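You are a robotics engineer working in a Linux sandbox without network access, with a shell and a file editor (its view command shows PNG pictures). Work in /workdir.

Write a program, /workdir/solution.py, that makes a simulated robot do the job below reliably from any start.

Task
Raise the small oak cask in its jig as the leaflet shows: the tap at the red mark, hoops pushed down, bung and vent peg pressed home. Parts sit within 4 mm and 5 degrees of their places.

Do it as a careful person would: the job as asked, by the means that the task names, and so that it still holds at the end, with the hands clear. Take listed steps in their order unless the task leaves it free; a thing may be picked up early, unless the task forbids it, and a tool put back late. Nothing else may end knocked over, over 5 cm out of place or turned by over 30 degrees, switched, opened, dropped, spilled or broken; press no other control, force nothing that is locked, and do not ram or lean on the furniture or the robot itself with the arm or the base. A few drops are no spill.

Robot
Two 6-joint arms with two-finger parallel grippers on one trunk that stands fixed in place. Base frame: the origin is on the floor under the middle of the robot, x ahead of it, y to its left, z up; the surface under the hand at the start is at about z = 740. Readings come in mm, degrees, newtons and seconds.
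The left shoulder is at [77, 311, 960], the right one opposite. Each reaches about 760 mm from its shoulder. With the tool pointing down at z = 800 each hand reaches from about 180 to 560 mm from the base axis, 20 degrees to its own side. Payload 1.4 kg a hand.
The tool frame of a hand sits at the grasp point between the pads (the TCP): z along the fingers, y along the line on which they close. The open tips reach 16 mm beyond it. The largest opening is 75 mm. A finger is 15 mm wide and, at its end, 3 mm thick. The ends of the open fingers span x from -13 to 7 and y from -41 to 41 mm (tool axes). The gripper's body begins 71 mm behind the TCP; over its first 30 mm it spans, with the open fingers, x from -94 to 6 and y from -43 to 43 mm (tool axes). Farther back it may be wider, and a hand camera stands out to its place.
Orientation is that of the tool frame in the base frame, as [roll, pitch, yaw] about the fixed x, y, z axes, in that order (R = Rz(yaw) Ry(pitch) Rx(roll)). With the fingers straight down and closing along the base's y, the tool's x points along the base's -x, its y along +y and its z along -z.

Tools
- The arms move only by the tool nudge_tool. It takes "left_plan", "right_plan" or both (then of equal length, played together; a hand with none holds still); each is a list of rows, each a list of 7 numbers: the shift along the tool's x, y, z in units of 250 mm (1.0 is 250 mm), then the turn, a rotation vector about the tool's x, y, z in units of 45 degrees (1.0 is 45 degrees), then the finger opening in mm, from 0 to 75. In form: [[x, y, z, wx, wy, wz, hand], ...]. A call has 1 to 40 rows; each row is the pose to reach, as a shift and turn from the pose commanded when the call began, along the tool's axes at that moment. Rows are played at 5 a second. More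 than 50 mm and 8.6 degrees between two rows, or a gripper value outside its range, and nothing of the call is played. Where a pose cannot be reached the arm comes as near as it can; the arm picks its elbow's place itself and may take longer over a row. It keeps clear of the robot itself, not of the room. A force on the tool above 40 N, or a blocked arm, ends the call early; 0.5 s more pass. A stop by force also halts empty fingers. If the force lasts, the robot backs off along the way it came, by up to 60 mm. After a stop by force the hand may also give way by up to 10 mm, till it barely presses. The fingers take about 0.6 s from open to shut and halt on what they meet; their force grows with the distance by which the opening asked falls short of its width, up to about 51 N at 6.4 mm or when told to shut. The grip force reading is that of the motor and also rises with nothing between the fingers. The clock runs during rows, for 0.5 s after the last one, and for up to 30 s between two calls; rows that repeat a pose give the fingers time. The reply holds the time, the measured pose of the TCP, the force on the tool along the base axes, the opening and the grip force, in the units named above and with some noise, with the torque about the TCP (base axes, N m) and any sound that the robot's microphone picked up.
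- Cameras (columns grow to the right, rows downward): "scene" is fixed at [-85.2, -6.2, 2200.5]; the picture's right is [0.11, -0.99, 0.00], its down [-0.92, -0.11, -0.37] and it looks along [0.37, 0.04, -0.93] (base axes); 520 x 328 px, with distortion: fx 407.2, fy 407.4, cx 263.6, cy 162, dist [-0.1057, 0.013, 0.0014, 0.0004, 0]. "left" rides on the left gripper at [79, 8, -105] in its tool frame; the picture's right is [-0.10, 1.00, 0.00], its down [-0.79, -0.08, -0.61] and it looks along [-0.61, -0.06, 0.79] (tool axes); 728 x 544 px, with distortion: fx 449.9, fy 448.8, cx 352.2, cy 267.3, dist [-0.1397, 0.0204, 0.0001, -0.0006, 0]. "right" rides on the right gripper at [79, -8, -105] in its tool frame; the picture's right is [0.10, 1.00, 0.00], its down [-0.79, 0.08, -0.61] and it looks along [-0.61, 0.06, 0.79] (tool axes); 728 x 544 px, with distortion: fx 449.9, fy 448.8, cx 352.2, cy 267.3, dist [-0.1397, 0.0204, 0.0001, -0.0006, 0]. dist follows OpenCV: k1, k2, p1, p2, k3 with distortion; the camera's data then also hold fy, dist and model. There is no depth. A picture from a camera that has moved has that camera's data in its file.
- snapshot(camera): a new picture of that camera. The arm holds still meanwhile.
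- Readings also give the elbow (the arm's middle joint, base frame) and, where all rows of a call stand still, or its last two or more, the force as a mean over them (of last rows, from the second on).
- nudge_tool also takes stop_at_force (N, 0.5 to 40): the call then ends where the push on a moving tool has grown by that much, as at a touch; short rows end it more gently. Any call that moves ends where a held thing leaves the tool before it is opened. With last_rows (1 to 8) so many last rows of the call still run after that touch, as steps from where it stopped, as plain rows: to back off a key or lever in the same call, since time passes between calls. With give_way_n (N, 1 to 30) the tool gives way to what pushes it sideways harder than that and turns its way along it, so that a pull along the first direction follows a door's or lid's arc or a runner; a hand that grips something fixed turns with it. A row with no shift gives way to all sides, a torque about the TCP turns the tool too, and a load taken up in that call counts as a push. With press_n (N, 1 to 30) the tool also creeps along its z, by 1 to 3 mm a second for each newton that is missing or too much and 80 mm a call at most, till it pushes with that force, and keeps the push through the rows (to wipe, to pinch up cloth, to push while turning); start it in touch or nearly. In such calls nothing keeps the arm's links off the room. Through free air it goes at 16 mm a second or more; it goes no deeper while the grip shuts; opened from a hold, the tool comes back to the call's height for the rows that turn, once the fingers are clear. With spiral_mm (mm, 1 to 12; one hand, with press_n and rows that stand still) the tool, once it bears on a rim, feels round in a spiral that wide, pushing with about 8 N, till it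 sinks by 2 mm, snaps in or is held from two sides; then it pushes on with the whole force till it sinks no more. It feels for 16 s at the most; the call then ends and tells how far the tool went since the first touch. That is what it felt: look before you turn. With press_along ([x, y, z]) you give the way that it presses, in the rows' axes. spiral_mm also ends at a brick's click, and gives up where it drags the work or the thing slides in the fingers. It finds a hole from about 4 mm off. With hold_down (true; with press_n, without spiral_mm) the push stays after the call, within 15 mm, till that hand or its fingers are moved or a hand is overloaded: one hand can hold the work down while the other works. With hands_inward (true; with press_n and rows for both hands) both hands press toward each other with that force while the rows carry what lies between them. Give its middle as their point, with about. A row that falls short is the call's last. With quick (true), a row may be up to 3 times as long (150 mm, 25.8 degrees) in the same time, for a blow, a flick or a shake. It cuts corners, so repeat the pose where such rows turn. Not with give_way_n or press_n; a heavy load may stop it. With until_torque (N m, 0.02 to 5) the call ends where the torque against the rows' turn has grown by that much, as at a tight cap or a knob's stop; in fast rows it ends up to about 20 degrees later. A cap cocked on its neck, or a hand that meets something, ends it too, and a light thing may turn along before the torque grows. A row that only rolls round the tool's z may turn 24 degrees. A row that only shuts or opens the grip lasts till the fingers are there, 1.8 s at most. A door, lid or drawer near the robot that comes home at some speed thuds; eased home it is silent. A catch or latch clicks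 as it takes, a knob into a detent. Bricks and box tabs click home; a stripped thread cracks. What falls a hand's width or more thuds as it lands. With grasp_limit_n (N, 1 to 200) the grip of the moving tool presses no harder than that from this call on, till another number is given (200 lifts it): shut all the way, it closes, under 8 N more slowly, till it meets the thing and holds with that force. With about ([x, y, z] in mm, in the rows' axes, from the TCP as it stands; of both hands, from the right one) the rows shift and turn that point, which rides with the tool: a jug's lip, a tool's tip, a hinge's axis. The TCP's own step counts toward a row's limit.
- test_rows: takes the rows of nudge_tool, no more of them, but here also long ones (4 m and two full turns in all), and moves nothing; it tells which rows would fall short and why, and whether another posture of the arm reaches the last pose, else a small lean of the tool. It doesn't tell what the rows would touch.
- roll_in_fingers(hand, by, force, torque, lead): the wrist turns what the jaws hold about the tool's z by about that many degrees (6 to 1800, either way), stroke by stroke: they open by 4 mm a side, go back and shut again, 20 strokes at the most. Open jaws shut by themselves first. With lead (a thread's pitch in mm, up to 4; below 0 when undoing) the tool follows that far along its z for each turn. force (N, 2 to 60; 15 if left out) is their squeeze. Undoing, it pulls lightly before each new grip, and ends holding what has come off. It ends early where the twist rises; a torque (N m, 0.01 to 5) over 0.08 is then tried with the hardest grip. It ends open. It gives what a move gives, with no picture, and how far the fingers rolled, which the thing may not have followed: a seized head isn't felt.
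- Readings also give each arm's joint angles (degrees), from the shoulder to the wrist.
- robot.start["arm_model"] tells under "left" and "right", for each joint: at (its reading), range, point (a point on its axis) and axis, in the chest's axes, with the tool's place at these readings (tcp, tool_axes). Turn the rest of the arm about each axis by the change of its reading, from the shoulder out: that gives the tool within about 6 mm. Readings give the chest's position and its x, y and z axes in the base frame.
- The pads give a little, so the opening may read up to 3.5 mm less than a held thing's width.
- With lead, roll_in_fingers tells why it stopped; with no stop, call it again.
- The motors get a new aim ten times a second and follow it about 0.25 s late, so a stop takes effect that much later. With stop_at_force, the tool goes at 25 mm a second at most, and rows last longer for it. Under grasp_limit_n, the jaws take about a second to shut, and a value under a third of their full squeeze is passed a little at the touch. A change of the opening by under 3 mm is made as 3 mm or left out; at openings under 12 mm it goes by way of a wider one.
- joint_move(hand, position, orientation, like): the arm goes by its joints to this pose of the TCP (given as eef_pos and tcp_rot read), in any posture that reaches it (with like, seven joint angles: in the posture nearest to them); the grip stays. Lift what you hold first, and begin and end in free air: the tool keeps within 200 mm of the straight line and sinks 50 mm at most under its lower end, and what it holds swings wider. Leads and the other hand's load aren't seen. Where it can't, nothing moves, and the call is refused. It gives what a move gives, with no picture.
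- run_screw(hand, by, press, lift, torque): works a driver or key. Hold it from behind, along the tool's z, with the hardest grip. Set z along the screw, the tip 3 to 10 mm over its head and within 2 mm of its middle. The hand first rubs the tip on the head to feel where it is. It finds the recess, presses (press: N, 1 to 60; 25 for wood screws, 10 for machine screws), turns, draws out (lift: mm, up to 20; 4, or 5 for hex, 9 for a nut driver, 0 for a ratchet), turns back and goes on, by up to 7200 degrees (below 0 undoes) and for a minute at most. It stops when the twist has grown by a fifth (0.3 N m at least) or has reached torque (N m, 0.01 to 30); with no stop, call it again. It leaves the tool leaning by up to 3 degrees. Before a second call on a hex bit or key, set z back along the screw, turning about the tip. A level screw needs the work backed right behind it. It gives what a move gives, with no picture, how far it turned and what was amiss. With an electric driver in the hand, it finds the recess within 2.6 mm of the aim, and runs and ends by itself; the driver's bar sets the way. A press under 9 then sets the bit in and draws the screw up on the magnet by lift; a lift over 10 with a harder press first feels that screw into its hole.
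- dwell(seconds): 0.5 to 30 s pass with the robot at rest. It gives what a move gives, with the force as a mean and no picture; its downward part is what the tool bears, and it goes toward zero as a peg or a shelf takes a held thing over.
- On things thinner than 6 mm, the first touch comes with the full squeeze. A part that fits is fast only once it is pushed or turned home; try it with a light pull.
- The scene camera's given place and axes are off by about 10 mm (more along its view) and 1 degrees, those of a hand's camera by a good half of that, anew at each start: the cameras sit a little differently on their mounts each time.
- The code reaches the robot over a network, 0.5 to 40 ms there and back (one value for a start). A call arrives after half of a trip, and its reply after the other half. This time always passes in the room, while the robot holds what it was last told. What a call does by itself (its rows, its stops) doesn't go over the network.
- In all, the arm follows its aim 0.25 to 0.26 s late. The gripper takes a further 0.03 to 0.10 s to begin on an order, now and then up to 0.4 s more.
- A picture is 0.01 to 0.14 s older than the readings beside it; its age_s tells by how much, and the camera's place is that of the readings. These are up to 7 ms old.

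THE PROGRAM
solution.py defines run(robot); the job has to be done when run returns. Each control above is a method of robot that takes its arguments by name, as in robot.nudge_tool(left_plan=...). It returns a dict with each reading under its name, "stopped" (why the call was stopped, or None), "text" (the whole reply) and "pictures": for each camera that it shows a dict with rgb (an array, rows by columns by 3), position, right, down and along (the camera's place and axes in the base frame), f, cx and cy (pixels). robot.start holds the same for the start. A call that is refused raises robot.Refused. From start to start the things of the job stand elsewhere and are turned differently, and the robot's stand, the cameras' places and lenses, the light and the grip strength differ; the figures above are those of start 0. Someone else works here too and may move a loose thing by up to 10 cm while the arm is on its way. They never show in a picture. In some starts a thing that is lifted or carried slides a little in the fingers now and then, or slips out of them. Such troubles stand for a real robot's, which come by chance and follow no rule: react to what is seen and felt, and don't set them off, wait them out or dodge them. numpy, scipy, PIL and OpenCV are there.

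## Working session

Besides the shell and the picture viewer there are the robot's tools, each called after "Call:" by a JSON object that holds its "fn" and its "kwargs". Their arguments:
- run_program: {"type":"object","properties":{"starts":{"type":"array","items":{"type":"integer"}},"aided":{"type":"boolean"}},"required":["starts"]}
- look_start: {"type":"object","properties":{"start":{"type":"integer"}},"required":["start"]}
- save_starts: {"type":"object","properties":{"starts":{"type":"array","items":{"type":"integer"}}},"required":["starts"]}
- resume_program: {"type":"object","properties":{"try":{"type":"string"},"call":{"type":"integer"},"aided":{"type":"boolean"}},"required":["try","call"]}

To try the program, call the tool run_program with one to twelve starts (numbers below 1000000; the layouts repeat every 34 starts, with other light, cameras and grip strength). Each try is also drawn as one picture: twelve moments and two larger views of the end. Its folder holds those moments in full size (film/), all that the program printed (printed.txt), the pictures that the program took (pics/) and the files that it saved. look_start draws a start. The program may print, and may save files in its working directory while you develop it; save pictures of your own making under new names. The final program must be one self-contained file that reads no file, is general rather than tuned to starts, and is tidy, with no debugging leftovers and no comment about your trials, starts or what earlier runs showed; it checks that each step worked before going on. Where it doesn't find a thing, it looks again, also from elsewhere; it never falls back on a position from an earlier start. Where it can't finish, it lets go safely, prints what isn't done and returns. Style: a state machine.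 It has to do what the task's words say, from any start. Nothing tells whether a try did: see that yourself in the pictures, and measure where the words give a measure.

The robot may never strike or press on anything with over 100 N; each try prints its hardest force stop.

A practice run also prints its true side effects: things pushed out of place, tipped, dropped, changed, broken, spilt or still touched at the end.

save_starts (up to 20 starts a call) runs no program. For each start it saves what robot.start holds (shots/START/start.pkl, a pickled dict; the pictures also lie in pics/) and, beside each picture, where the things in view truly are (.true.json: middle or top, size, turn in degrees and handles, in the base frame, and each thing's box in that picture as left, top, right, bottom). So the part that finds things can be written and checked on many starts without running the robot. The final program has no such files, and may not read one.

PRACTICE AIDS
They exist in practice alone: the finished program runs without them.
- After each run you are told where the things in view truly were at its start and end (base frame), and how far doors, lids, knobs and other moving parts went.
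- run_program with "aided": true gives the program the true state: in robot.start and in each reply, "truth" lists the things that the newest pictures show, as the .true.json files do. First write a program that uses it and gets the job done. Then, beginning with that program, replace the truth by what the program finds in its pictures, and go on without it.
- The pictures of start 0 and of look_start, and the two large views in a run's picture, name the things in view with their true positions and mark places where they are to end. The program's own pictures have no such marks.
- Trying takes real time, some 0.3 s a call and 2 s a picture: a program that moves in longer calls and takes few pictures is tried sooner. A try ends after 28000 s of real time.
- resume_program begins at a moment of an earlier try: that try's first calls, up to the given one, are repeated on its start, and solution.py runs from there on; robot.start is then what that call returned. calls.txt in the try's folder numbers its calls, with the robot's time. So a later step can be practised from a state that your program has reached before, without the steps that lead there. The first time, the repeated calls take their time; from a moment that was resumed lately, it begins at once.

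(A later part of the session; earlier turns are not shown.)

```bash
cd /workdir/dev; cat src/50_arm.py src/60_cell.py
```

```text
# ---------------------------------------------------------------- motion

class NoWay(Trouble):
    """No free path was found."""


class Lost(Trouble):
    """A thing is not where it was thought to be: it has been moved, or it has left the fingers."""

    def __init__(self, body, message):
        super().__init__(message)
        self.body = body


@lru_cache(60)
def hand_spheres(width):
    """Rows of x, y, z and radius that cover the gripper and its camera in the tool frame."""
    rows = []
    for z, count in ((15, 3), (10, 4), (4, 5), (-3, 5), (-10, 6), (-19, 6), (-31, 5), (-45, 5), (-58, 6)):
        thick, back = [np.interp(-z, -line[:, 2], line[:, k]) for line, k in ((FINGER_FRONT, 1), (FINGER_BACK, 0))]
        radius = max(thick, 2.6) / 2
        rows += [(x, side * (width / 2 + radius), z, radius)
                 for x in np.linspace(7 - radius, back + radius, count) for side in (1, -1)]
    rows += [(x, y, -75, 16) for x in np.linspace(-83, -5, 5) for y in (-32, -11, 11, 32)]
    rows += [(-76, 0, -95, 26), (-44, 0, -108, 38), (-44, 0, -140, 38), (-85, 0, -166, 42), (82, 0, -109, 27)]
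    return np.array(rows + [(x, 0, -113, 15) for x in (0, 18, 36, 54)], float)


def fence(x0, x1, y0, y1, z0, z1):
    return Body("fence", Shape().box(x0, x1, y0, y1, z0, z1, "unknown", False), np.eye(4))


class Arm:
    """One arm: its state, its paths through the room, and their execution against the joints' friction."""

    LEVER = np.array([8.0, 8.0, 6.0, 4.5, 3.5, 2.0])
    STIFFNESS = np.array([80.0, 80.0, 80.0, 10.0, 10.0, 10.0])
    FOLDED = np.array([-25.0, 112.0, 55.0, 0.0, 0.0])
    FRICTION = np.array([0.32, 1.05, 0.55, 0.56, 0.55, 0.43])

    def __init__(self, cell, hand):
        self.cell, self.hand = cell, hand
        self.kinematics = Kinematics(cell.robot.start, hand)
        self.calibration = Calibration(self.kinematics, hand)
        self.local = np.eye(4)
        self.held, self.grip = None, None
        self.read(cell.robot.start)
        self.command, self.opening = self.q.copy(), 75.0
        self.sag = np.array([0.0, -0.15, -0.15, 0.0, 0.0, 0.0])
        self.in_step, self.free, self.push = True, True, np.zeros(3)

    # state

    def read(self, reply):
        R = Rotation.from_euler("xyz", reply[self.hand + "_tcp_rot"], degrees=True).as_matrix()
        self.q = self.kinematics.solve(pose(R, reply[self.hand + "_eef_pos"]))[0]
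        self.width = reply[self.hand + "_width"]
        self.force = np.array(reply[self.hand + "_wrist_force"], float)
        self.carry()

    def carry(self):
        if self.held:
            self.held.pose = self.tool() @ self.grip

    def tool(self, q=None):
        return self.local @ self.calibration.tool(self.q if q is None else q)

    def solve(self, T):
        return self.calibration.solve(inv(self.local) @ T)

    @contextmanager
    def unbiased(self):
        """Sets aside the correction that holds only near the present posture."""
        kept, self.local = self.local, np.eye(4)
        try:
            yield
        finally:
            self.local = kept

    def take(self, body):
        self.held, self.grip = body, None if body is None else inv(self.tool()) @ body.pose

    def bodies(self):
        """The hand and the limbs as things that can hide others from a camera."""
        joints = self.kinematics.forward(self.q)[1]
        limbs, corners = Shape(), 38 * np.array([(1, 1, 0), (1, -1, 0), (-1, 0, 1), (-1, 0, -1)])
        for a, b in zip(joints[1:4], joints[2:5]):
            limbs.block(np.r_[a + corners, b + corners], "unknown", False)
        return [Body("hand", hand_shape(round(self.width, 1)), self.tool()), Body("arm", limbs, np.eye(4))]

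    # clearance

    def spheres(self, q, width=None):
        """Centres and radii of spheres that cover the hand and the arm from the elbow on."""
        rows = hand_spheres(round(max(self.width, self.opening) if width is None else width, 1))
        joints = self.kinematics.forward(q)[1]
        share = np.linspace(0, 1, 7)[:, None]
        fore = joints[..., 2:3, :] + share * (joints[..., 3:4, :] - joints[..., 2:3, :])
        upper = joints[..., 1:2, :] + share[4:6] * (joints[..., 2:3, :] - joints[..., 1:2, :])
        points = np.concatenate([apply(self.tool(q), rows[:, :3]), joints[..., 4:5, :], fore, upper], -2)
        return points, np.r_[rows[:, 3], 42, np.full(9, 46.0)]

    def laden(self, q, width=None):
        """The same spheres, and more for the held thing."""
        points, radii = self.spheres(q, width)
        if not self.held:
            return points, radii
        skin = self.held.shape.skin()
        return np.concatenate([points, apply(self.tool(q) @ self.grip, skin)], -2), np.r_[radii, np.ones(len(skin))]

    def gaps(self, q, width=None, skip=(), loaded=True):
        """Least distance of the arm and its load from everything else, for each posture."""
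        spheres, other = (self.laden if loaded else self.spheres)(q, width), self.cell.other(self)
        gap = self.cell.gaps(*spheres, (self.held, *skip))
        return gap if other in skip else np.minimum(gap, apart(spheres, other.spheres(other.q)) - 25)

    # paths

    def steps(self, a, b, size=12.0):
        count = int((np.abs(b - a) * self.LEVER).sum() / 1.5 / size) + 1
        return a + (b - a) * np.arange(1, count + 1)[:, None] / count

    def climb(self, q, spare, rng):
        """Postures that lead step by step from q up into open space and back toward the shoulder."""
        home, chain, gap = np.r_[q[0], self.FOLDED], [], self.gaps(q[None])[0]
        for _ in range(24):
            trials = q + unit(rng.normal(size=(48, 6)) * [1, 1, 1, 1, 0.6, 0.4]) * np.clip(1.5 * gap, 10, 45) / self.LEVER
            gaps, (points, radii) = self.gaps(trials), self.laden(trials)
            low = (points[..., 2] - radii).min(-1)
            merit = np.minimum(gaps, 30) + 0.6 * np.minimum(low, 950) - 0.3 * norm((trials - home) * self.LEVER)
            best = np.argmax(merit + 10 * np.minimum(spare(trials, gaps), 1))
            q, gap = trials[best], gaps[best]
            chain.append(q)
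            if low[best] > 950 and gap > 30:
                break
        return chain + [home]

    def route(self, goal, margin):
        """Corner postures of a free way to the goal, from a lazily checked road map; None if none is found."""
        ends = np.array([self.q, goal])
        end_gaps, end_points = self.gaps(ends), self.tool(ends)[:, :3, 3]
        least_room = min(3, self.kinematics.room(ends).min() - 0.1)

        def spare(q, gaps):
            away = norm(self.tool(q)[:, None, :3, 3] - end_points)
            need = np.minimum(margin, (end_gaps + 0.12 * away - 2).min(1))
            return np.minimum(gaps - need, 5 * (self.kinematics.room(q) - least_room))

        def free(a, b):
            q = self.steps(a, b)
            return all((spare(part, self.gaps(part)) >= 0).all() for part in (q[::5], q))

        if free(*ends):
            return [goal]
        rng, nodes, checked = np.random.default_rng(0), ends, {}
        for _ in range(3):
            nodes = np.concatenate([nodes, *(self.climb(end, spare, rng) for end in ends)])
            cost = norm((nodes[:, None] - nodes) * self.LEVER) ** 1.1 + 25
            for (i, j), good in checked.items():
                cost[i, j] = cost[j, i] = cost[i, j] * good
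            for _ in range(120):
                before, chain = dijkstra(cost, indices=1, return_predecessors=True)[1], [0]
                while chain[-1] != 1 and before[0] >= 0:
                    chain.append(before[chain[-1]])
                for i, j in zip(chain, chain[1:]):
                    if (i, j) not in checked:
                        checked[i, j] = free(nodes[i], nodes[j])
                    if not checked[i, j]:
                        cost[i, j] = cost[j, i] = 0
                        break
                else:
                    if before[0] < 0:
                        break
                    return list(nodes[chain[1:]])
        return None

    def travel(self, goal, opening=None):
        """Goes to a posture round all that is known, slower where it passes close."""
        fine, last = [], self.q
        if opening is not None:
            self.opening = opening
        corners = next(filter(None, (self.route(goal, margin) for margin in (32, 18, 7))), None)
        if corners is None:
            raise NoWay(f"no free way for the {self.hand} arm")
        for corner in corners:
            part = self.steps(last, corner, 4.0)
            stride = np.clip(ndimage.minimum_filter1d(self.gaps(part), 9) / 4.5, 2, 9)
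            mark = np.floor(np.cumsum(1 / stride))
            fine += list(part[:-1][np.diff(mark) > 0]) + [corner]
            last = corner
        self.play(np.array(fine))

    def straight(self, stations, step=8.0):
        """Postures along the straight ways of the tool through one pose or several."""
        poses = [self.tool()]
        for T in np.reshape(stations, (-1, 4, 4)):
            way = untwist(inv(poses[-1]) @ T)
            poses += list(between(poses[-1], T, int(max(norm(way[:3]), 3 * norm(way[3:])) / step) + 1))
        q = self.solve(np.array(poses[1:]))[0]
        if self.kinematics.room(q).min() < min(0.5, self.kinematics.room(self.q) - 0.5) or q[:, 2].min() < min(6, self.q[2] - 1):
            raise Trouble(f"the {self.hand} arm cannot follow a straight way")
        return q

    def slide(self, T, step=8.0):
        self.play(self.straight(T, step))

    # execution

    def send(self, commands, opening=None, **options):
        """Plays commanded postures as rows."""
        if opening is not None:
            self.opening = float(np.clip(opening, 0, 75))
        limits = self.kinematics.limits + [0.3, -0.3]
        queue, last = [], self.command
        for q in np.clip(commands, limits[:, 0], limits[:, 1]):
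            way = untwist(inv(self.kinematics.tool(last)) @ self.kinematics.tool(q))
            count = int(max(norm(way[:3]) / 44, norm(way[3:]) / 7.5)) + 1
            queue += list(last + (q - last) * np.arange(1, count + 1)[:, None] / count)
            last = q
        for first in range(0, len(queue), 40):
            part = np.array(queue[first:first + 40])
            ways = untwist(inv(self.kinematics.tool(self.command)) @ self.kinematics.tool(part)) / np.repeat([250, 45], 3)
            self.command = part[-1]
            self.nudge(np.c_[ways, np.full(len(part), self.opening)].tolist(), **options)

    def nudge(self, rows, **options):
        stopped = self.cell.note(self.cell.robot.nudge_tool(**{self.hand + "_plan": rows}, **options))["stopped"]
        if stopped:
            self.command, self.in_step = self.q.copy(), False
        if self.held and (self.width < 1.0 or "left the tool" in (stopped or "")):
            body, self.held = self.held, None
            raise Lost(body, f"the {body.name} has slipped out of the fingers")
        if stopped:
            raise Trouble(f"the {self.hand} arm was stopped: {stopped}")

    def deflection(self, force, point, q):
        """How far the joints' commands must lead for a point (tool frame) to push with a force (N)."""
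        tool, joints, axes = self.kinematics.forward(q)
        return np.degrees(np.cross(axes, apply(tool, [point]) - joints) @ force / 1000 / self.STIFFNESS)

    def lead(self, q):
        """How far the commands must lie beyond postures for the arm to rest there with its load."""
        if not self.held:
            return self.sag
        return self.sag + self.deflection(WEIGHTS[self.held.shape] * UP, apply(self.grip, self.held.shape.middle), q)

    def play(self, postures):
        """Moves through postures, leading each joint by as much as its friction holds it back."""
        change = np.diff(np.r_[[self.q], postures], axis=0)
        aims = postures + self.lead(postures)
        commands = aims + 0.85 * self.FRICTION * np.clip(change / 0.1, -1, 1)
        self.free, self.push = True, np.zeros(3)
        self.send([*commands, commands[-1], aims[-1]])

    def ease(self, stations, step=4.0, force=None, point=(0, 0, 0), fade=8, tremor=1.8):
        """Goes straight through poses with a tremor that frees the joints of their friction and then dies away.

        With a force (N), a point given in the tool frame pushes on what it meets. Coming through free air, the
        push begins at the end of the way; otherwise the push that is there passes over into the new one.
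        """
        postures, wanted = self.straight(stations, step), np.zeros(3) if force is None else force
        rows = 2 + int(norm(wanted - self.push) / 2)
        if self.free:
            share, present = np.r_[np.zeros(len(postures)), np.arange(1, rows + 1)[:rows * (force is not None)] / rows], 0
        else:
            share, present = np.linspace(0, 1, max(rows, len(postures)) + 1)[1:], self.command - self.lead(self.q) - self.q
        share = np.r_[share, np.ones(fade + 1)][:, None]
        postures = postures[np.minimum(np.arange(len(share)), len(postures) - 1)]
        aims = postures + self.lead(postures) + share * self.deflection(wanted, point, postures[-1]) + (1 - share) * present
        sizes = np.r_[np.full(len(aims) - fade - 1, tremor), np.linspace(tremor, 0.6, fade), 0]
        self.free, self.push = force is None, wanted
        self.send(aims + (sizes * (-1) ** np.arange(len(sizes)))[:, None] * self.FRICTION * [1, 1, -1, 1, 1, 1])

    def settle(self, T, within=1.0, point=(0, 0, 0), tries=3):
        """Eases to T through free air until a point given in the tool frame is where T has it."""
        for attempt in range(tries):
            self.ease(T, tremor=2.4 if attempt else 2.0)
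            if self.in_step:
                self.sag = self.sag + np.clip(self.command - self.q - self.lead(self.q), -0.6, 0.6) / 3
            else:
                self.command, self.in_step = self.q + self.lead(self.q), True
            error = apply(self.tool(), point) - apply(T, point)
            if norm(error * [1, 1, 0.7]) < within:
                break
        return error

    def set_opening(self, opening):
        self.send([self.command] * 2, opening)

    def shut(self, width, opening=0.0):
        """Closes the fingers in small steps on a thing of about that width."""
        steps = np.arange(max(width - 3, 12.2, opening + 3), self.opening - 3, 4.5)[::-1]
        self.opening = opening
        self.nudge([[0.0] * 6 + [float(each)] for each in (*steps, opening, opening)])


def apart(first, second):
    """Least distance between sets of spheres (many postures of the first) and one other set."""
    (a, ra), (b, rb) = first, second
    keep_a, keep_b = [(r > 12.5) | (np.arange(len(r)) % 6 == 0) for r in (ra, rb)]
    d = cdist(a[..., keep_a, :].reshape(-1, 3), b[keep_b]) - rb[keep_b]
    return (d.min(1).reshape(a.shape[:-2] + (-1,)) - ra[keep_a]).min(-1)


class Cell:
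    """The two arms, their cameras, and what is known of the things on the table."""

    def __init__(self, robot):
        self.robot = robot
        self.bodies = {}
        self.jig_free = True
        self.unseen = fence(150, 900, -700, 800, 700, 912)
        self.leaflet = Body("leaflet", Shape().box(0, 200, -170, 430, -20, 330, "unknown", False), on_table(738, 0) @ turn(1, 14))
        self.fences = [self.unseen, self.leaflet, fence(-300, 135, -600, 600, 0, 905), fence(-300, 70, -135, 135, 0, 1700),
                       fence(0, 1200, -1200, -575, 0, 930)]
        self.arms = {hand: Arm(self, hand) for hand in HANDS}

    def other(self, arm):
        return self.arms[HANDS[arm.hand == "left"]]

    def add(self, name, shape, at):
        self.bodies[name] = Body(name, shape, at)
        return self.bodies[name]

    def staves(self):
        return [body for body in self.bodies.values() if body.shape in (STAVE, TAP_STAVE)]

    def group(self, stand):
        """A stand and all that sits in it."""
        return [body for body in self.bodies.values() if stand is not None and stand in (body, body.stand)]

    @contextmanager
    def without(self, *bodies):
        """Leaves bodies out of the known things for a while."""
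        kept = self.bodies
        self.bodies = {name: body for name, body in kept.items() if body not in bodies}
        try:
            yield
        finally:
            self.bodies = kept

    def note(self, reply):
        for arm in self.arms.values():
            arm.read(reply)
        return reply

    def gaps(self, points, radii, skip=()):
        """Least distance of each set of spheres from the table and the things on it."""
        flat, sizes = points.reshape(-1, 3), np.broadcast_to(radii, points.shape[:-1]).ravel()
        gap = np.minimum(flat[:, 2] - sizes - TABLE, 80)
        for body in [*self.bodies.values(), *self.fences]:
            if body not in skip:
                box = apply(body.pose, body.shape.corners)
                near = np.flatnonzero(((flat > box.min(0) - 90) & (flat < box.max(0) + 90)).all(1))
                if len(near):
                    gap[near] = np.minimum(gap[near], body.shape.distance(apply(inv(body.pose), flat[near]), sizes[near]))
        return gap.reshape(points.shape[:-1]).min(-1)

    # looking

    def view_of(self, arm, picture):
        view = View(picture, arm.tool() @ arm.calibration.mount(), arm.hand)
        view.q, view.fingers = arm.q.copy(), hand_shape(round(arm.width, 1))
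        view.blockers = self.other(arm).bodies()
        view.cover(self.own_hand(view))
        return view

    def look(self, arm):
        self.note(self.robot.dwell(seconds=0.5))
        return self.view_of(arm, self.robot.snapshot(camera=arm.hand)["pictures"][arm.hand])

    def own_hand(self, view):
        return Body("hand", view.fingers, view.pose @ inv(self.arms[view.hand].calibration.mount()))

    def scene(self, view):
        return [*self.bodies.values(), *view.blockers, self.own_hand(view), self.leaflet]

    def renew(self, views):
        """Gives earlier views the camera poses of the present calibration."""
        for view in views:
            calibration = self.arms[view.hand].calibration
            view.pose = calibration.tool(view.q) @ calibration.mount()

    def viewpoints(self, arm, target, distance, elevation, count=6000, row=140):
        """Free postures from which the arm's camera has the target near the given row of its picture."""
        rng = np.random.default_rng(len(self.bodies))
        azimuth = heading(target - arm.kinematics.base) + rng.uniform(-110, 110, count)
        cameras = (shift(*target) @ turn(2, azimuth) @ turn(1, 90 + rng.uniform(*elevation, count))
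                   @ shift(0, 0, -rng.uniform(*distance, count)) @ turn(2, rng.uniform(-180, 180, count))
                   @ turn(0, -np.degrees(np.arctan((267 - row) / 450))))
        q, room = arm.solve(cameras @ inv(arm.calibration.mount()))
        q = q[room > 7][:300]
        return q[arm.gaps(q, skip=[self.other(arm)]) > 22] if len(q) else q

    def visible(self, arm, q, points, skip):
        """For each posture and point, whether the arm's camera would see the point."""
        mount = arm.calibration.mount()
        cameras = arm.tool(q) @ mount
        seen = apply(inv(cameras), points)
        x, y = seen[..., 0] / seen[..., 2], seen[..., 1] / seen[..., 2]
        shown = (seen[..., 2] > 60) & (np.abs(x) < 0.78) & (y > -0.58) & (y < 0.33)
        shown &= np.isinf(hand_shape(round(arm.opening)).cast(mount[:3, 3], unit(seen).reshape(-1, 3) @ mount[:3, :3].T)[0]).reshape(x.shape)
        tall = [body for body in self.bodies.values() if body not in skip and body.shape.half[2] > 20] + self.other(arm).bodies()
        for k, point in enumerate(points):
            shown[:, k] &= cast(tall, point, unit(cameras[:, :3, 3] - point))[0] > norm(seen[:, k])
        return shown

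    def park(self, arm):
        """Takes the arm out of the other's way, to its own side."""
        side = 1 if arm.hand == "left" else -1
        arm.local = np.eye(4)
        arm.travel(np.r_[18.0 * side, arm.FOLDED], opening=None if arm.held else 75)

    # calibration

    def sight_fingers(self, view):
        calibration = self.arms[view.hand].calibration
        hand, kept = self.own_hand(view), view.pose
        view.pose = hand.pose @ calibration.nominal
        loose = Loose(view, 1.3 * calibration.SIGMA[6:12])
        result = fit([view], [hand], lambda view: [hand, *self.bodies.values()], [loose], [loose])[hand]
        if result.share > 0.6:
            calibration.mounts.append((inv(hand.pose) @ view.pose, weight_of(loose.covariance, [0.2] * 3 + [0.1] * 3)))
        view.pose = kept

    def sight_jig(self, view):
        """Finds the jig in a view without trusting the camera's pose; returns where it appears to stand."""
        calibration = self.arms[view.hand].calibration
        known = self.bodies.get("jig")
        middle, reach = (known.pose[:2, 3], (70, 70)) if known else ((560, 50), (330, 420))
        yaws = heading(known.pose[:, 0]) + np.arange(-9, 10, 3) if known else np.arange(-180, 180, 6)
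        for at, _ in candidates([view], JIG, yaws, middle, reach, 1, step=2.5 if known else 4.0):
            jig = Body("jig", JIG, at)
            sight = apply(inv(at), view.pose[:3, 3])
            line = turn(2, heading(sight)) @ turn(1, np.degrees(np.arccos(unit(sight)[2])))
            loose = Loose(jig, [5, 5, 18, 3, 3, 3], shift(0, 0, 14) @ line)
            others = [body for body in self.bodies.values() if body is not known]
            fit([view], [jig], lambda view: [jig, self.own_hand(view), *view.blockers, *others], [loose], [loose])
            kept, loose = view.pose, Loose(view, [12, 12, 12, 3, 3, 3])
            result = fit([view], [jig], lambda view: [jig, self.own_hand(view), *view.blockers, *others], [loose])[jig]
            seen, view.pose = inv(jig.pose) @ view.pose, kept
            if result.share > 0.7 and result.faint > 0.45 and result.count > 40:
                calibration.sightings.append((view.q, seen, weight_of(loose.covariance, [0.5] * 3 + [0.08] * 3)))
                return at
        return None

    def calibrate(self, arm, distance, count):
        """Looks at the jig from postures that differ as much as they can from those used so far."""
        jig, views = self.bodies["jig"], []
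        options = self.viewpoints(arm, jig.pose[:3, 3] + 20 * UP, distance, (40, 88))
        options = options[arm.gaps(options) > 22]
        options = options[self.visible(arm, options, apply(jig.pose, JIG.skin()[:24]), [jig]).mean(1) > 0.75]
        chosen, spread = [], np.array([0.5, 1, 1, 1.3, 1.3, 0.6])
        used = [q for q, _, _ in arm.calibration.sightings] or [arm.q]
        while len(chosen) < min(count, len(options)):
            chosen.append(options[cdist(options * spread, np.array(used + chosen) * spread).min(1).argmax()])
        while chosen:
            try:
                arm.travel(chosen.pop(int(np.argmin(norm((chosen - arm.q) * arm.LEVER)))))
            except NoWay:
                continue
            views.append(self.look(arm))
            if len(arm.calibration.mounts) < 5:
                self.sight_fingers(views[-1])
            self.sight_jig(views[-1])
            jig.pose = arm.calibration.update(jig.pose, np.array([30, 30, 5]) * self.jig_free)
        return views
```

```bash
cd /workdir/dev; cat src/65_find.py src/67_survey.py src/70_grasp.py src/75_plan.py
```

```text
# ---------------------------------------------------------------- finding things

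WHOLE_TABLE = (540.0, 40.0), (330.0, 600.0)


def refine(cell, views, body, sigma, riders=(), pivot=np.eye(4)):
    """Fits a body, with all that rides on it, to the three views that show it best. Returns how well it fits."""
    group = [body, *riders]
    points = apply(body.pose, body.shape.skin())

    def scene(view):
        return [other for other in cell.scene(view) if other not in group] + group

    def merit(view, shown):
        return -shown / norm(view.pose[:3, 3] - body.pose[:3, 3])

    views = sorted(views, key=lambda view: merit(view, view.shows(points)[1].mean()))[:6]
    if len(views) > 3:
        views = sorted(views, key=lambda view: merit(view, expect(view, body, scene(view)).firm.sum()))[:3]
    loose = Loose(body, sigma, pivot, riders)
    cameras = [Loose(view, [1.5, 1.5, 1.5, 0.3, 0.3, 0.3]) for view in views] if len(views) > 1 else []
    results = fit(views, group, scene, [loose, *cameras], [loose])
    for camera in cameras:
        camera.set(np.zeros(6))
    result = results[body]
    result.riders = [results[rider].share for rider in riders]
    return result


def seen(result, least=0.62):
    return result.share > least and result.count > 10


def vacant(cell, body, skip=()):
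    """Whether a body is clear of all that is known."""
    points = apply(body.pose, 0.8 * body.shape.skin() * [1, 1, 0.5] + body.shape.middle * [0.2, 0.2, 0.5])
    return all(other.shape.distance(apply(inv(other.pose), points), np.zeros(len(points))).min() > -4
               and norm(other.pose[:3, 3] - body.pose[:3, 3]) > 15
               for other in cell.bodies.values() if other is not body and other not in skip)


def find_rack(cell, views, name, region=WHOLE_TABLE):
    """Adds a rack that is not known yet, and the staves that stand in it."""
    for at, _ in candidates(views, RACK, np.arange(-180, 0, 4), *region, 12, step=4.0):
        if not vacant(cell, Body(name, RACK, at)):
            continue
        trials = []
        for flip in (0, 180):
            rack = Body(name, RACK, at @ shift(*RACK.middle[:2], 0) @ turn(2, flip) @ shift(*-RACK.middle[:2], 0))
            staves = [Body(f"{name} stave {k}", STAVE, rack.pose @ socket, rack) for k, socket in enumerate(SOCKETS)]
            result = refine(cell, views, rack, [6, 6, 0.3, 0.08, 0.08, 2.5], staves)
            trials.append((result.share + np.mean(result.riders), result, rack, staves))
        _, result, rack, staves = max(trials, key=lambda trial: trial[0])
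        if seen(result) and np.median(result.riders) > 0.4 and vacant(cell, rack):
            cell.bodies.update({body.name: body for body in (rack, *staves)})
            return True
    return False


def find_tap(cell, views):
    """Marks the stave that shows brass on its round face."""
    def brass(stave):
        spots = apply(stave.pose, np.stack(grid([74, 82], [-3, 3], [40, 46]), -1))
        facing = [view for view in views if apply(inv(stave.pose), view.pose[:3, 3])[0] > 90]
        shown = [(view, *view.shows(spots)) for view in facing]
        return np.mean([view.chance([KIND["brass"]], pixels[None]).mean() for view, pixels, ok in shown if ok.all()] or [0])

    stave = max(cell.staves(), key=brass, default=None)
    if stave is None or brass(stave) < 0.25:
        return False
    stave.shape = TAP_STAVE
    return True


def find_flat(cell, views, name, shape, region=WHOLE_TABLE):
    """Adds a hoop or a lid that lies on the table, or moves it to where it lies now."""
    with cell.without(cell.bodies.get(name)):
        for at, _ in candidates(views, shape, [0], *region, 6):
            trial = Body(name, shape, at)
            if vacant(cell, trial) and identify(cell, views, trial):
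                break
        else:
            return False
    cell.bodies.setdefault(name, trial).pose = trial.pose
    return True


def identify(cell, views, body):
    """Fits a flat part near its supposed pose. The two lids differ only in their inner edges."""
    result = refine(cell, views, body, [6, 6, 0.5, 0.3, 0.3, 12 * (body.shape is BOTTOM)])
    if body.shape is BOTTOM and seen(result):
        turned = [Body(body.name, BOTTOM, body.pose @ turn(2, 36 * k)) for k in range(5)]
        fits = [(refine(cell, views, each, [0.7, 0.7, 0.3, 0.2, 0.2, 1]), each.pose) for each in turned]
        result, body.pose = max(fits, key=lambda pair: pair[0].faint)
    return seen(result) and (result.faint > 0.62 or body.shape not in (BOTTOM, HEAD))


def find_tray(cell, views, region=WHOLE_TABLE):
    """Adds the tray with the bung and the vent peg in it."""
    for spot, _ in candidates(views, BUNG, [0], *region, 3, z=TRAY_SEATS["bung"][2, 3]):
        for at, _ in candidates(views, TRAY, np.arange(-180, 0, 10), spot[:2, 3], (45, 45), 2):
            yaw = heading(at[:, 0]) + 180 * (apply(inv(at), spot[:3, 3])[0] > 0)
            tray = Body("tray", TRAY, spot @ turn(2, yaw) @ inv(TRAY_SEATS["bung"]))
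            riders = [Body(name, shape, tray.pose @ TRAY_SEATS[name], tray) for name, shape in (("bung", BUNG), ("peg", PEG))]
            result = refine(cell, views, tray, [4, 4, 0.5, 0.3, 0.3, 10], riders)
            if seen(result) and result.riders[0] > 0.5:
                cell.bodies.update({body.name: body for body in (tray, *riders)})
                return True
    return False


def find_leaflet(cell, views):
    """Puts the leaflet's fence at the near edge of the wide white patch beyond the jig."""
    x, y = np.arange(cell.bodies["jig"].pose[0, 3] + 110, 1000, 4), np.arange(-450, 650, 10)
    white = ndimage.binary_opening(mosaic(views, x, y, 0, [KIND["unknown"]])[0][0] > 0.4, np.ones((3, 8)))
    wide = np.flatnonzero(white.sum(1) > 18)
    if len(wide):
        span = y[white[wide[0]:wide[0] + 5].any(0)]
        cell.leaflet.shape = Shape().box(0, 200, span[0] - 15, span[-1] + 15, -20, 330, "unknown", False)
        cell.leaflet.pose = on_table(x[wide[0]] - 6, 0) @ turn(1, 12)


FLAT_PARTS = {"first iron hoop": IRON, "second iron hoop": IRON, "copper hoop": COPPER, "bottom": BOTTOM, "head": HEAD}
SWEEPS = [{"left": [(430, 400), (660, 420), (660, 120), (500, 90)], "right": [(440, -380), (660, -250), (400, -130), (600, -30)]},
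          {"left": [(350, 250), (550, 520), (750, 450), (700, 250), (720, 30)],
           "right": [(330, 0), (350, -300), (520, -470), (720, -330), (700, -100)]}]


def look_down(cell, arm, spot, distance=(300, 420)):
    """A picture of a spot on the table from as steeply above as the arm can get; None if it cannot."""
    target = np.r_[spot[:2], TABLE + 10]
    arm.local = np.eye(4)
    options = cell.viewpoints(arm, target, distance, (35, 88))
    options = options[arm.gaps(options) > 20] if len(options) else options
    if not len(options):
        return None
    steep = unit((arm.tool(options) @ arm.calibration.mount())[:, :3, 3] - target)[:, 2]
    clear = cell.visible(arm, options, target + ring(35, 0, 6), []).mean(1)
    try:
        arm.travel(options[np.argmax(steep + clear - np.abs(options[:, 4:]).sum(1) / 300)], 75)
    except NoWay:
        return None
    return cell.look(arm)


def find_all(cell, views):
    """Adds what is not known yet, and returns the names of what is still missing."""
    cell.renew(views)
    missing = [name for name in ("first rack", "second rack") if name not in cell.bodies and not find_rack(cell, views, name)]
    if not any(stave.shape is TAP_STAVE for stave in cell.staves()) and not find_tap(cell, views):
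        missing.append("tap stave")
    missing += [name for name, shape in FLAT_PARTS.items() if name not in cell.bodies and not find_flat(cell, views, name, shape)]
    if "tray" not in cell.bodies and not find_tray(cell, views):
        missing.append("tray")
    return missing


def survey(cell):
    """Sweeps the table with both hand cameras, calibrates the arms on the jig and finds all parts."""
    views = [cell.view_of(arm, cell.robot.start["pictures"][arm.hand]) for arm in cell.arms.values()]
    for view in views:
        cell.sight_fingers(view)
        cell.arms[view.hand].calibration.update(np.eye(4), np.zeros(3))
    for arm in sorted(cell.arms.values(), key=lambda arm: -arm.tool()[2, 3]):
        cell.park(arm)
    missing = ["jig"]
    for sweep in SWEEPS:
        for arm in cell.arms.values():
            views += filter(None, (look_down(cell, arm, spot) for spot in sweep[arm.hand]))
            if "jig" not in cell.bodies:
                at = next((at for at in map(cell.sight_jig, views[:-5:-1]) if at is not None), None)
                if at is not None:
                    cell.add("jig", JIG, at)
            if "jig" in cell.bodies and len(arm.calibration.sightings) < 4:
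                views += cell.calibrate(arm, (280, 380), 6 if cell.jig_free else 4)
                cell.jig_free = False
            cell.park(arm)
        missing = find_all(cell, views) if "jig" in cell.bodies else missing
        if not missing:
            find_leaflet(cell, views)
            cell.fences.remove(cell.unseen)
            return
    raise Trouble("not found: " + ", ".join(missing))


# ---------------------------------------------------------------- choosing grasps

class Pinch:
    """The ways to pinch a part: at spots on its top whose y is the closing line, leaning about that line.

    With a skew the fingers come down turned by so many degrees, and their squeeze turns the part square to them.
    """

    def __init__(self, spots, width, depth, clearance, lift, skews=(0,), cost=0.0):
        self.width, self.depth, self.lift, self.skews = width, depth, lift, skews
        skew, flip, lean = grid(skews, [0, 180], np.arange(-20, 71, 5))
        ahead = 3.5 * np.clip(lean / 30, -1, 1)
        tools = (shift(0, 0, (5.1 - np.abs(ahead)) * np.abs(np.sin(np.radians(lean))) - depth)
                 @ turn(2, flip) @ DOWN @ turn(1, -lean) @ shift(-1.2 - ahead, 0, -15.8))
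        spots = spots.reshape(-1, 1, 4, 4)
        self.poses, self.holds = [(spots @ each).reshape(-1, 4, 4) for each in (turn(2, skew) @ tools, tools)]
        self.costs = np.resize((lean / 35) ** 2 + (skew / 35) ** 2, len(self.poses)) + cost
        self.opening = width + 2 * clearance


AROUND = turn(2, np.arange(0, 360, 10))
PINCHES = {
    IRON: Pinch(AROUND @ shift(0, 63.7, 20), 2, 11, 11, 30),
    COPPER: Pinch(AROUND @ shift(0, 68.5, 16), 2, 10, 11, 30),
    BOTTOM: Pinch(shift([-26, -13, 0, 13, 26], 0, 22), 16, 13, 10, 30),
    HEAD: Pinch(AROUND[:18] @ shift(0, 0, 21), 37.5, 12, 10, 30),
    BUNG: Pinch(AROUND[:18] @ shift(0, 0, 28), 29, 10, 9, 30),
    PEG: Pinch(AROUND[:18] @ shift(0, 0, 36.5), 12, 13, 9, 30),
}
TURNING = Pinch(shift([-15, 0, 15], 0, 22), 16, 12.5, 29.5, 30, np.arange(-60, 61, 10))
BY_FACES = Pinch(shift(57.6, 0, 150) @ turn(2, 90), 8.0, 17.5, 11, 36)
BY_SIDES = Pinch(shift(59.3, 0, 150), 38, 16, 8, 34, cost=1.0)
BY_TIP = Pinch(shift(59.3, 0, 150), 38, 10, 8, 34, cost=5.0)
STAVE_PINCHES = BY_FACES, BY_SIDES, BY_TIP
RELEASE = 9.0


def raised(T, lift):
    """A pose moved up by a height, or along a vector."""
    return shift(*(lift if np.ndim(lift) else lift * UP)) @ T


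def strain(arm, tools, lift):
    """Postures for tool poses and for the same poses lifted, and a cost that grows toward the joints' limits."""
    q, room = arm.calibration.solve(np.stack([tools, raised(tools, lift)]))
    room = np.minimum(room, (q[..., 2] - 12) / 3).min(0)
    return q, np.where(room > 3.5, 7 / np.maximum(room, 1), np.inf)


def nearness(gap, least):
    return np.where(gap > least, 2 / np.maximum(gap, 0.5), np.inf)


def rate(arm, tools, width, lift, skip=(), least=1.5):
    """What each tool pose costs an arm that comes from above; endless where it cannot be taken."""
    q, cost = strain(arm, tools, lift)
    able = np.isfinite(cost)
    if able.any():
        with arm.unbiased():
            gap = arm.gaps(q[:, able], width, (*skip, arm.cell.other(arm)), loaded=False).min(0)
        cost[able] += nearness(gap, least)
    return cost


def cheapest(arm, body, pinch, holds, costs, targets):
    """The least total cost over holds and targets, with the index of each."""
    tools = targets[:, None] @ holds
    bound = strain(arm, tools, pinch.lift)[1] + costs
    order = np.argsort(bound, axis=None)[:np.isfinite(bound).sum()]
    for first in range(0, len(order), 200):
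        target, hold = np.unravel_index(order[first:first + 200], bound.shape)
        total = costs[hold] + rate(arm, tools[target, hold], pinch.width + RELEASE, pinch.lift, [body], 0.3)
        if np.isfinite(total).any():
            return total.min(), hold[total.argmin()], target[total.argmin()]
    return np.inf, None, None


def grasp_costs(arm, body, pinch):
    """What each way of pinching a body costs; the fingers may touch the body itself."""
    return rate(arm, body.pose @ pinch.poses, pinch.opening, pinch.lift, [body] * (body.shape in (BOTTOM, HEAD))) + pinch.costs


def plan_move(cell, body, pinch, targets):
    """The cheapest arm, grasp and target for moving a body; None if there is none."""
    moves = []
    for arm in cell.arms.values():
        costs = grasp_costs(arm, body, pinch)
        able = np.flatnonzero(np.isfinite(costs))
        cost, hold, target = cheapest(arm, body, pinch, pinch.holds[able], costs[able], targets)
        if np.isfinite(cost):
            moves.append(SimpleNamespace(arm=arm, body=body, pinch=pinch, grasp=pinch.poses[able[hold]],
                                         hold=pinch.holds[able[hold]], target=targets[target], cost=cost))
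    return min(moves, key=lambda move: move.cost, default=None)


def plan_turn(cell, body, targets):
    """The cheapest skewed squeeze after which the bottom can be moved to a target; None if there is none."""
    moves = []
    for arm in cell.arms.values():
        costs = grasp_costs(arm, body, TURNING).reshape(3, len(TURNING.skews), -1)
        for j, skew in enumerate(TURNING.skews):
            i, k = np.unravel_index(costs[:, j].argmin(), costs[:, j].shape)
            if skew and np.isfinite(costs[i, j, k]):
                index = np.ravel_multi_index((i, j, k), costs.shape)
                grasp, hold = TURNING.poses[index], TURNING.holds[index]
                with cell.without(body):
                    later = plan_move(cell, Body(body.name, BOTTOM, body.pose @ grasp @ inv(hold)), PINCHES[BOTTOM], targets)
                if later:
                    moves.append(SimpleNamespace(arm=arm, body=body, pinch=TURNING, grasp=grasp, hold=hold,
                                                 cost=costs[i, j, k] + 2 * later.cost))
    return min(moves, key=lambda move: move.cost, default=None)


# ---------------------------------------------------------------- the order of the staves

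SLOTS = shift(0, 0, 15) @ turn(2, 180 + 36 * np.arange(10))
FOOT = np.array([57.6, 0.0, 0.0])


def approach(before, after):
    """From where, in a slot's frame, a stave comes in past the neighbours that are there."""
    return np.array([(4, 9, 22)[int(before) + int(after)], 8 * (int(before) - int(after)), 30.0])


def slot_of(cell, stave):
    """The slot in which a stave stands, or None."""
    jig = cell.bodies["jig"]
    if stave.stand is not jig or stave not in cell.staves():
        return None
    return int(norm(apply(jig.pose @ SLOTS, [FOOT])[:, 0] - apply(stave.pose, FOOT)).argmin())


def way_in(cell, slot):
    filled = [slot_of(cell, stave) for stave in cell.staves()]
    return approach((slot - 1) % 10 in filled, (slot + 1) % 10 in filled)


class StavePlanner:
    """Finds in which order, and by which arm and grasp, the staves can be brought to their slots.

    Places are the ten slots and the spots of the staves outside. The cask is taken apart in thought, by a
    beam search; a slot out of direct reach is served by way of a free one, where the grasp is changed.
    Slots remote from the watching arm are best filled before those that would screen them from it.
    """

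    def __init__(self, cell):
        standing = {slot_of(cell, stave): stave for stave in cell.staves()}
        slots = cell.bodies["jig"].pose @ SLOTS
        self.places = [standing.get(k) or Body("slot", STAVE, slots[k]) for k in range(10)]
        self.places += [stave for stave in cell.staves() if stave not in self.places]
        self.now = np.array([place.name != "slot" for place in self.places])
        self.ways = [(arm, pinch, k) for arm in cell.arms.values() for pinch in STAVE_PINCHES for k in range(len(pinch.poses))]
        with cell.without(*self.places):
            tables = [self.tables(arm, pinch) for arm in cell.arms.values() for pinch in STAVE_PINCHES]
        self.take, self.put, self.close, self.take_past, self.put_past = map(np.concatenate, zip(*tables))
        side = np.array([[1 if arm.hand == "left" else -1] for arm, _, _ in self.ways])
        self.remote = np.maximum(0.2 + np.cos(np.radians(heading(slots[:, :, 0]) - 35 * side)), 0)
        self.screen = np.maximum(-0.5 - np.cos(np.radians(heading(slots[:, :, 0]) - 65 * side)), 0)

    def tables(self, arm, pinch):
        """Costs by grasp and place: of taking, putting and closing a gap, and of doing so past each other place."""
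        count = len(self.places)
        take, put, close = np.full((3, len(pinch.poses), count), np.inf)
        past = np.zeros((2, len(pinch.poses), count, count))
        for k, place in enumerate(self.places):
            tools, slot = place.pose @ pinch.poses, k < 10
            lift = place.pose[:3, :3] @ approach(0, 0) if slot else pinch.lift * UP
            take[:, k] = rate(arm, tools, pinch.opening, lift) + pinch.costs
            if slot:
                put[:, k] = take[:, k] - pinch.costs
                close[:, k] = strain(arm, tools, place.pose[:3, :3] @ approach(1, 1))[1] + 3
            able = np.isfinite(take[:, k])
            for table, width, least in zip(past, (pinch.opening, pinch.width + RELEASE), (1.5, 0.3)) if able.any() else ():
                with arm.unbiased():
                    points, radii = arm.spheres(strain(arm, tools[able], lift)[0], width)
                for j, other in enumerate(self.places):
                    if norm(other.pose[:2, 3] - place.pose[:2, 3]) < 350 and (j != k or pinch is not BY_FACES):
                        local = apply(inv(other.pose), points)
                        gap = other.shape.distance(local.reshape(-1, 3), np.resize(radii, local.size // 3))
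                        table[able, k, j] = nearness(gap.reshape(local.shape[:-1]).min((0, 2)), least)
        own = np.diagonal(past, axis1=2, axis2=3).copy()
        past[:, :, range(count), range(count)] = 0
        return take + own[0], put + own[1], close, past[0], past[1]

    def undo(self, state, movable, sources):
        """The moves that can have led to a state of the places, each as (cost, way, from, to)."""
        ends, moves = np.flatnonzero(state[:10] & movable[:10]), []
        starts = np.flatnonzero(~state & sources)
        if len(ends) and len(starts):
            closing = state[(ends - 1) % 10] & state[(ends + 1) % 10]
            put = self.put[:, ends] + self.put_past[:, ends][..., state].max(-1) + np.where(closing, self.close[:, ends], 0)
            put += 7 * self.remote[:, ends] * (self.screen @ state[:10])[:, None] ** 2
            beside = np.where(state, self.take_past[:, starts], 0)
            for i, end in enumerate(ends):
                cost = put[:, i:i + 1] + self.take[:, starts] + np.delete(beside, end, -1).max(-1) + 4
                moves += [(least, way, start, end) for least, way, start in zip(cost.min(0), cost.argmin(0), starts)
                          if np.isfinite(least)]
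        return moves

    def first_move(self):
        """The first move of the best plan: for the tap stave until it stands at the mark, then for all the rest."""
        tap = np.array([place.shape is TAP_STAVE for place in self.places])
        slot = np.arange(len(tap)) < 10
        if tap[0]:
            fixed, goal = tap, slot
        else:
            fixed = self.now & ~tap
            goal = fixed | (np.arange(len(tap)) == 0)
        beam, known, best = [(0.0, goal, None)], {goal.tobytes()}, (np.inf, None)
        for _ in range((self.now & ~fixed & ~slot).sum() + 7):
            found = {}
            for spent, state, _ in beam:
                for cost, *move in self.undo(state, ~fixed, (slot | self.now) & ~fixed):
                    earlier = state.copy()
                    earlier[move[1:]] = True, False
                    key = earlier.tobytes()
                    if (earlier == self.now).all():
                        best = min(best, (spent + cost, move), key=lambda pair: pair[0])
                    elif key not in known and spent + cost < found.get(key, best)[0]:
                        found[key] = spent + cost, earlier, move
            beam = sorted(found.values(), key=lambda item: item[0] + 12 * (self.now & ~item[1]).sum())[:150]
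            known.update(state.tobytes() for _, state, _ in beam)
        if best[1] is None:
            raise Trouble("the staves cannot all be brought to their slots")
        way, start, end = best[1]
        arm, pinch, k = self.ways[way]
        return SimpleNamespace(arm=arm, body=self.places[start], pinch=pinch, grasp=pinch.poses[k], hold=pinch.holds[k],
                               slot=int(end), cost=best[0])
```

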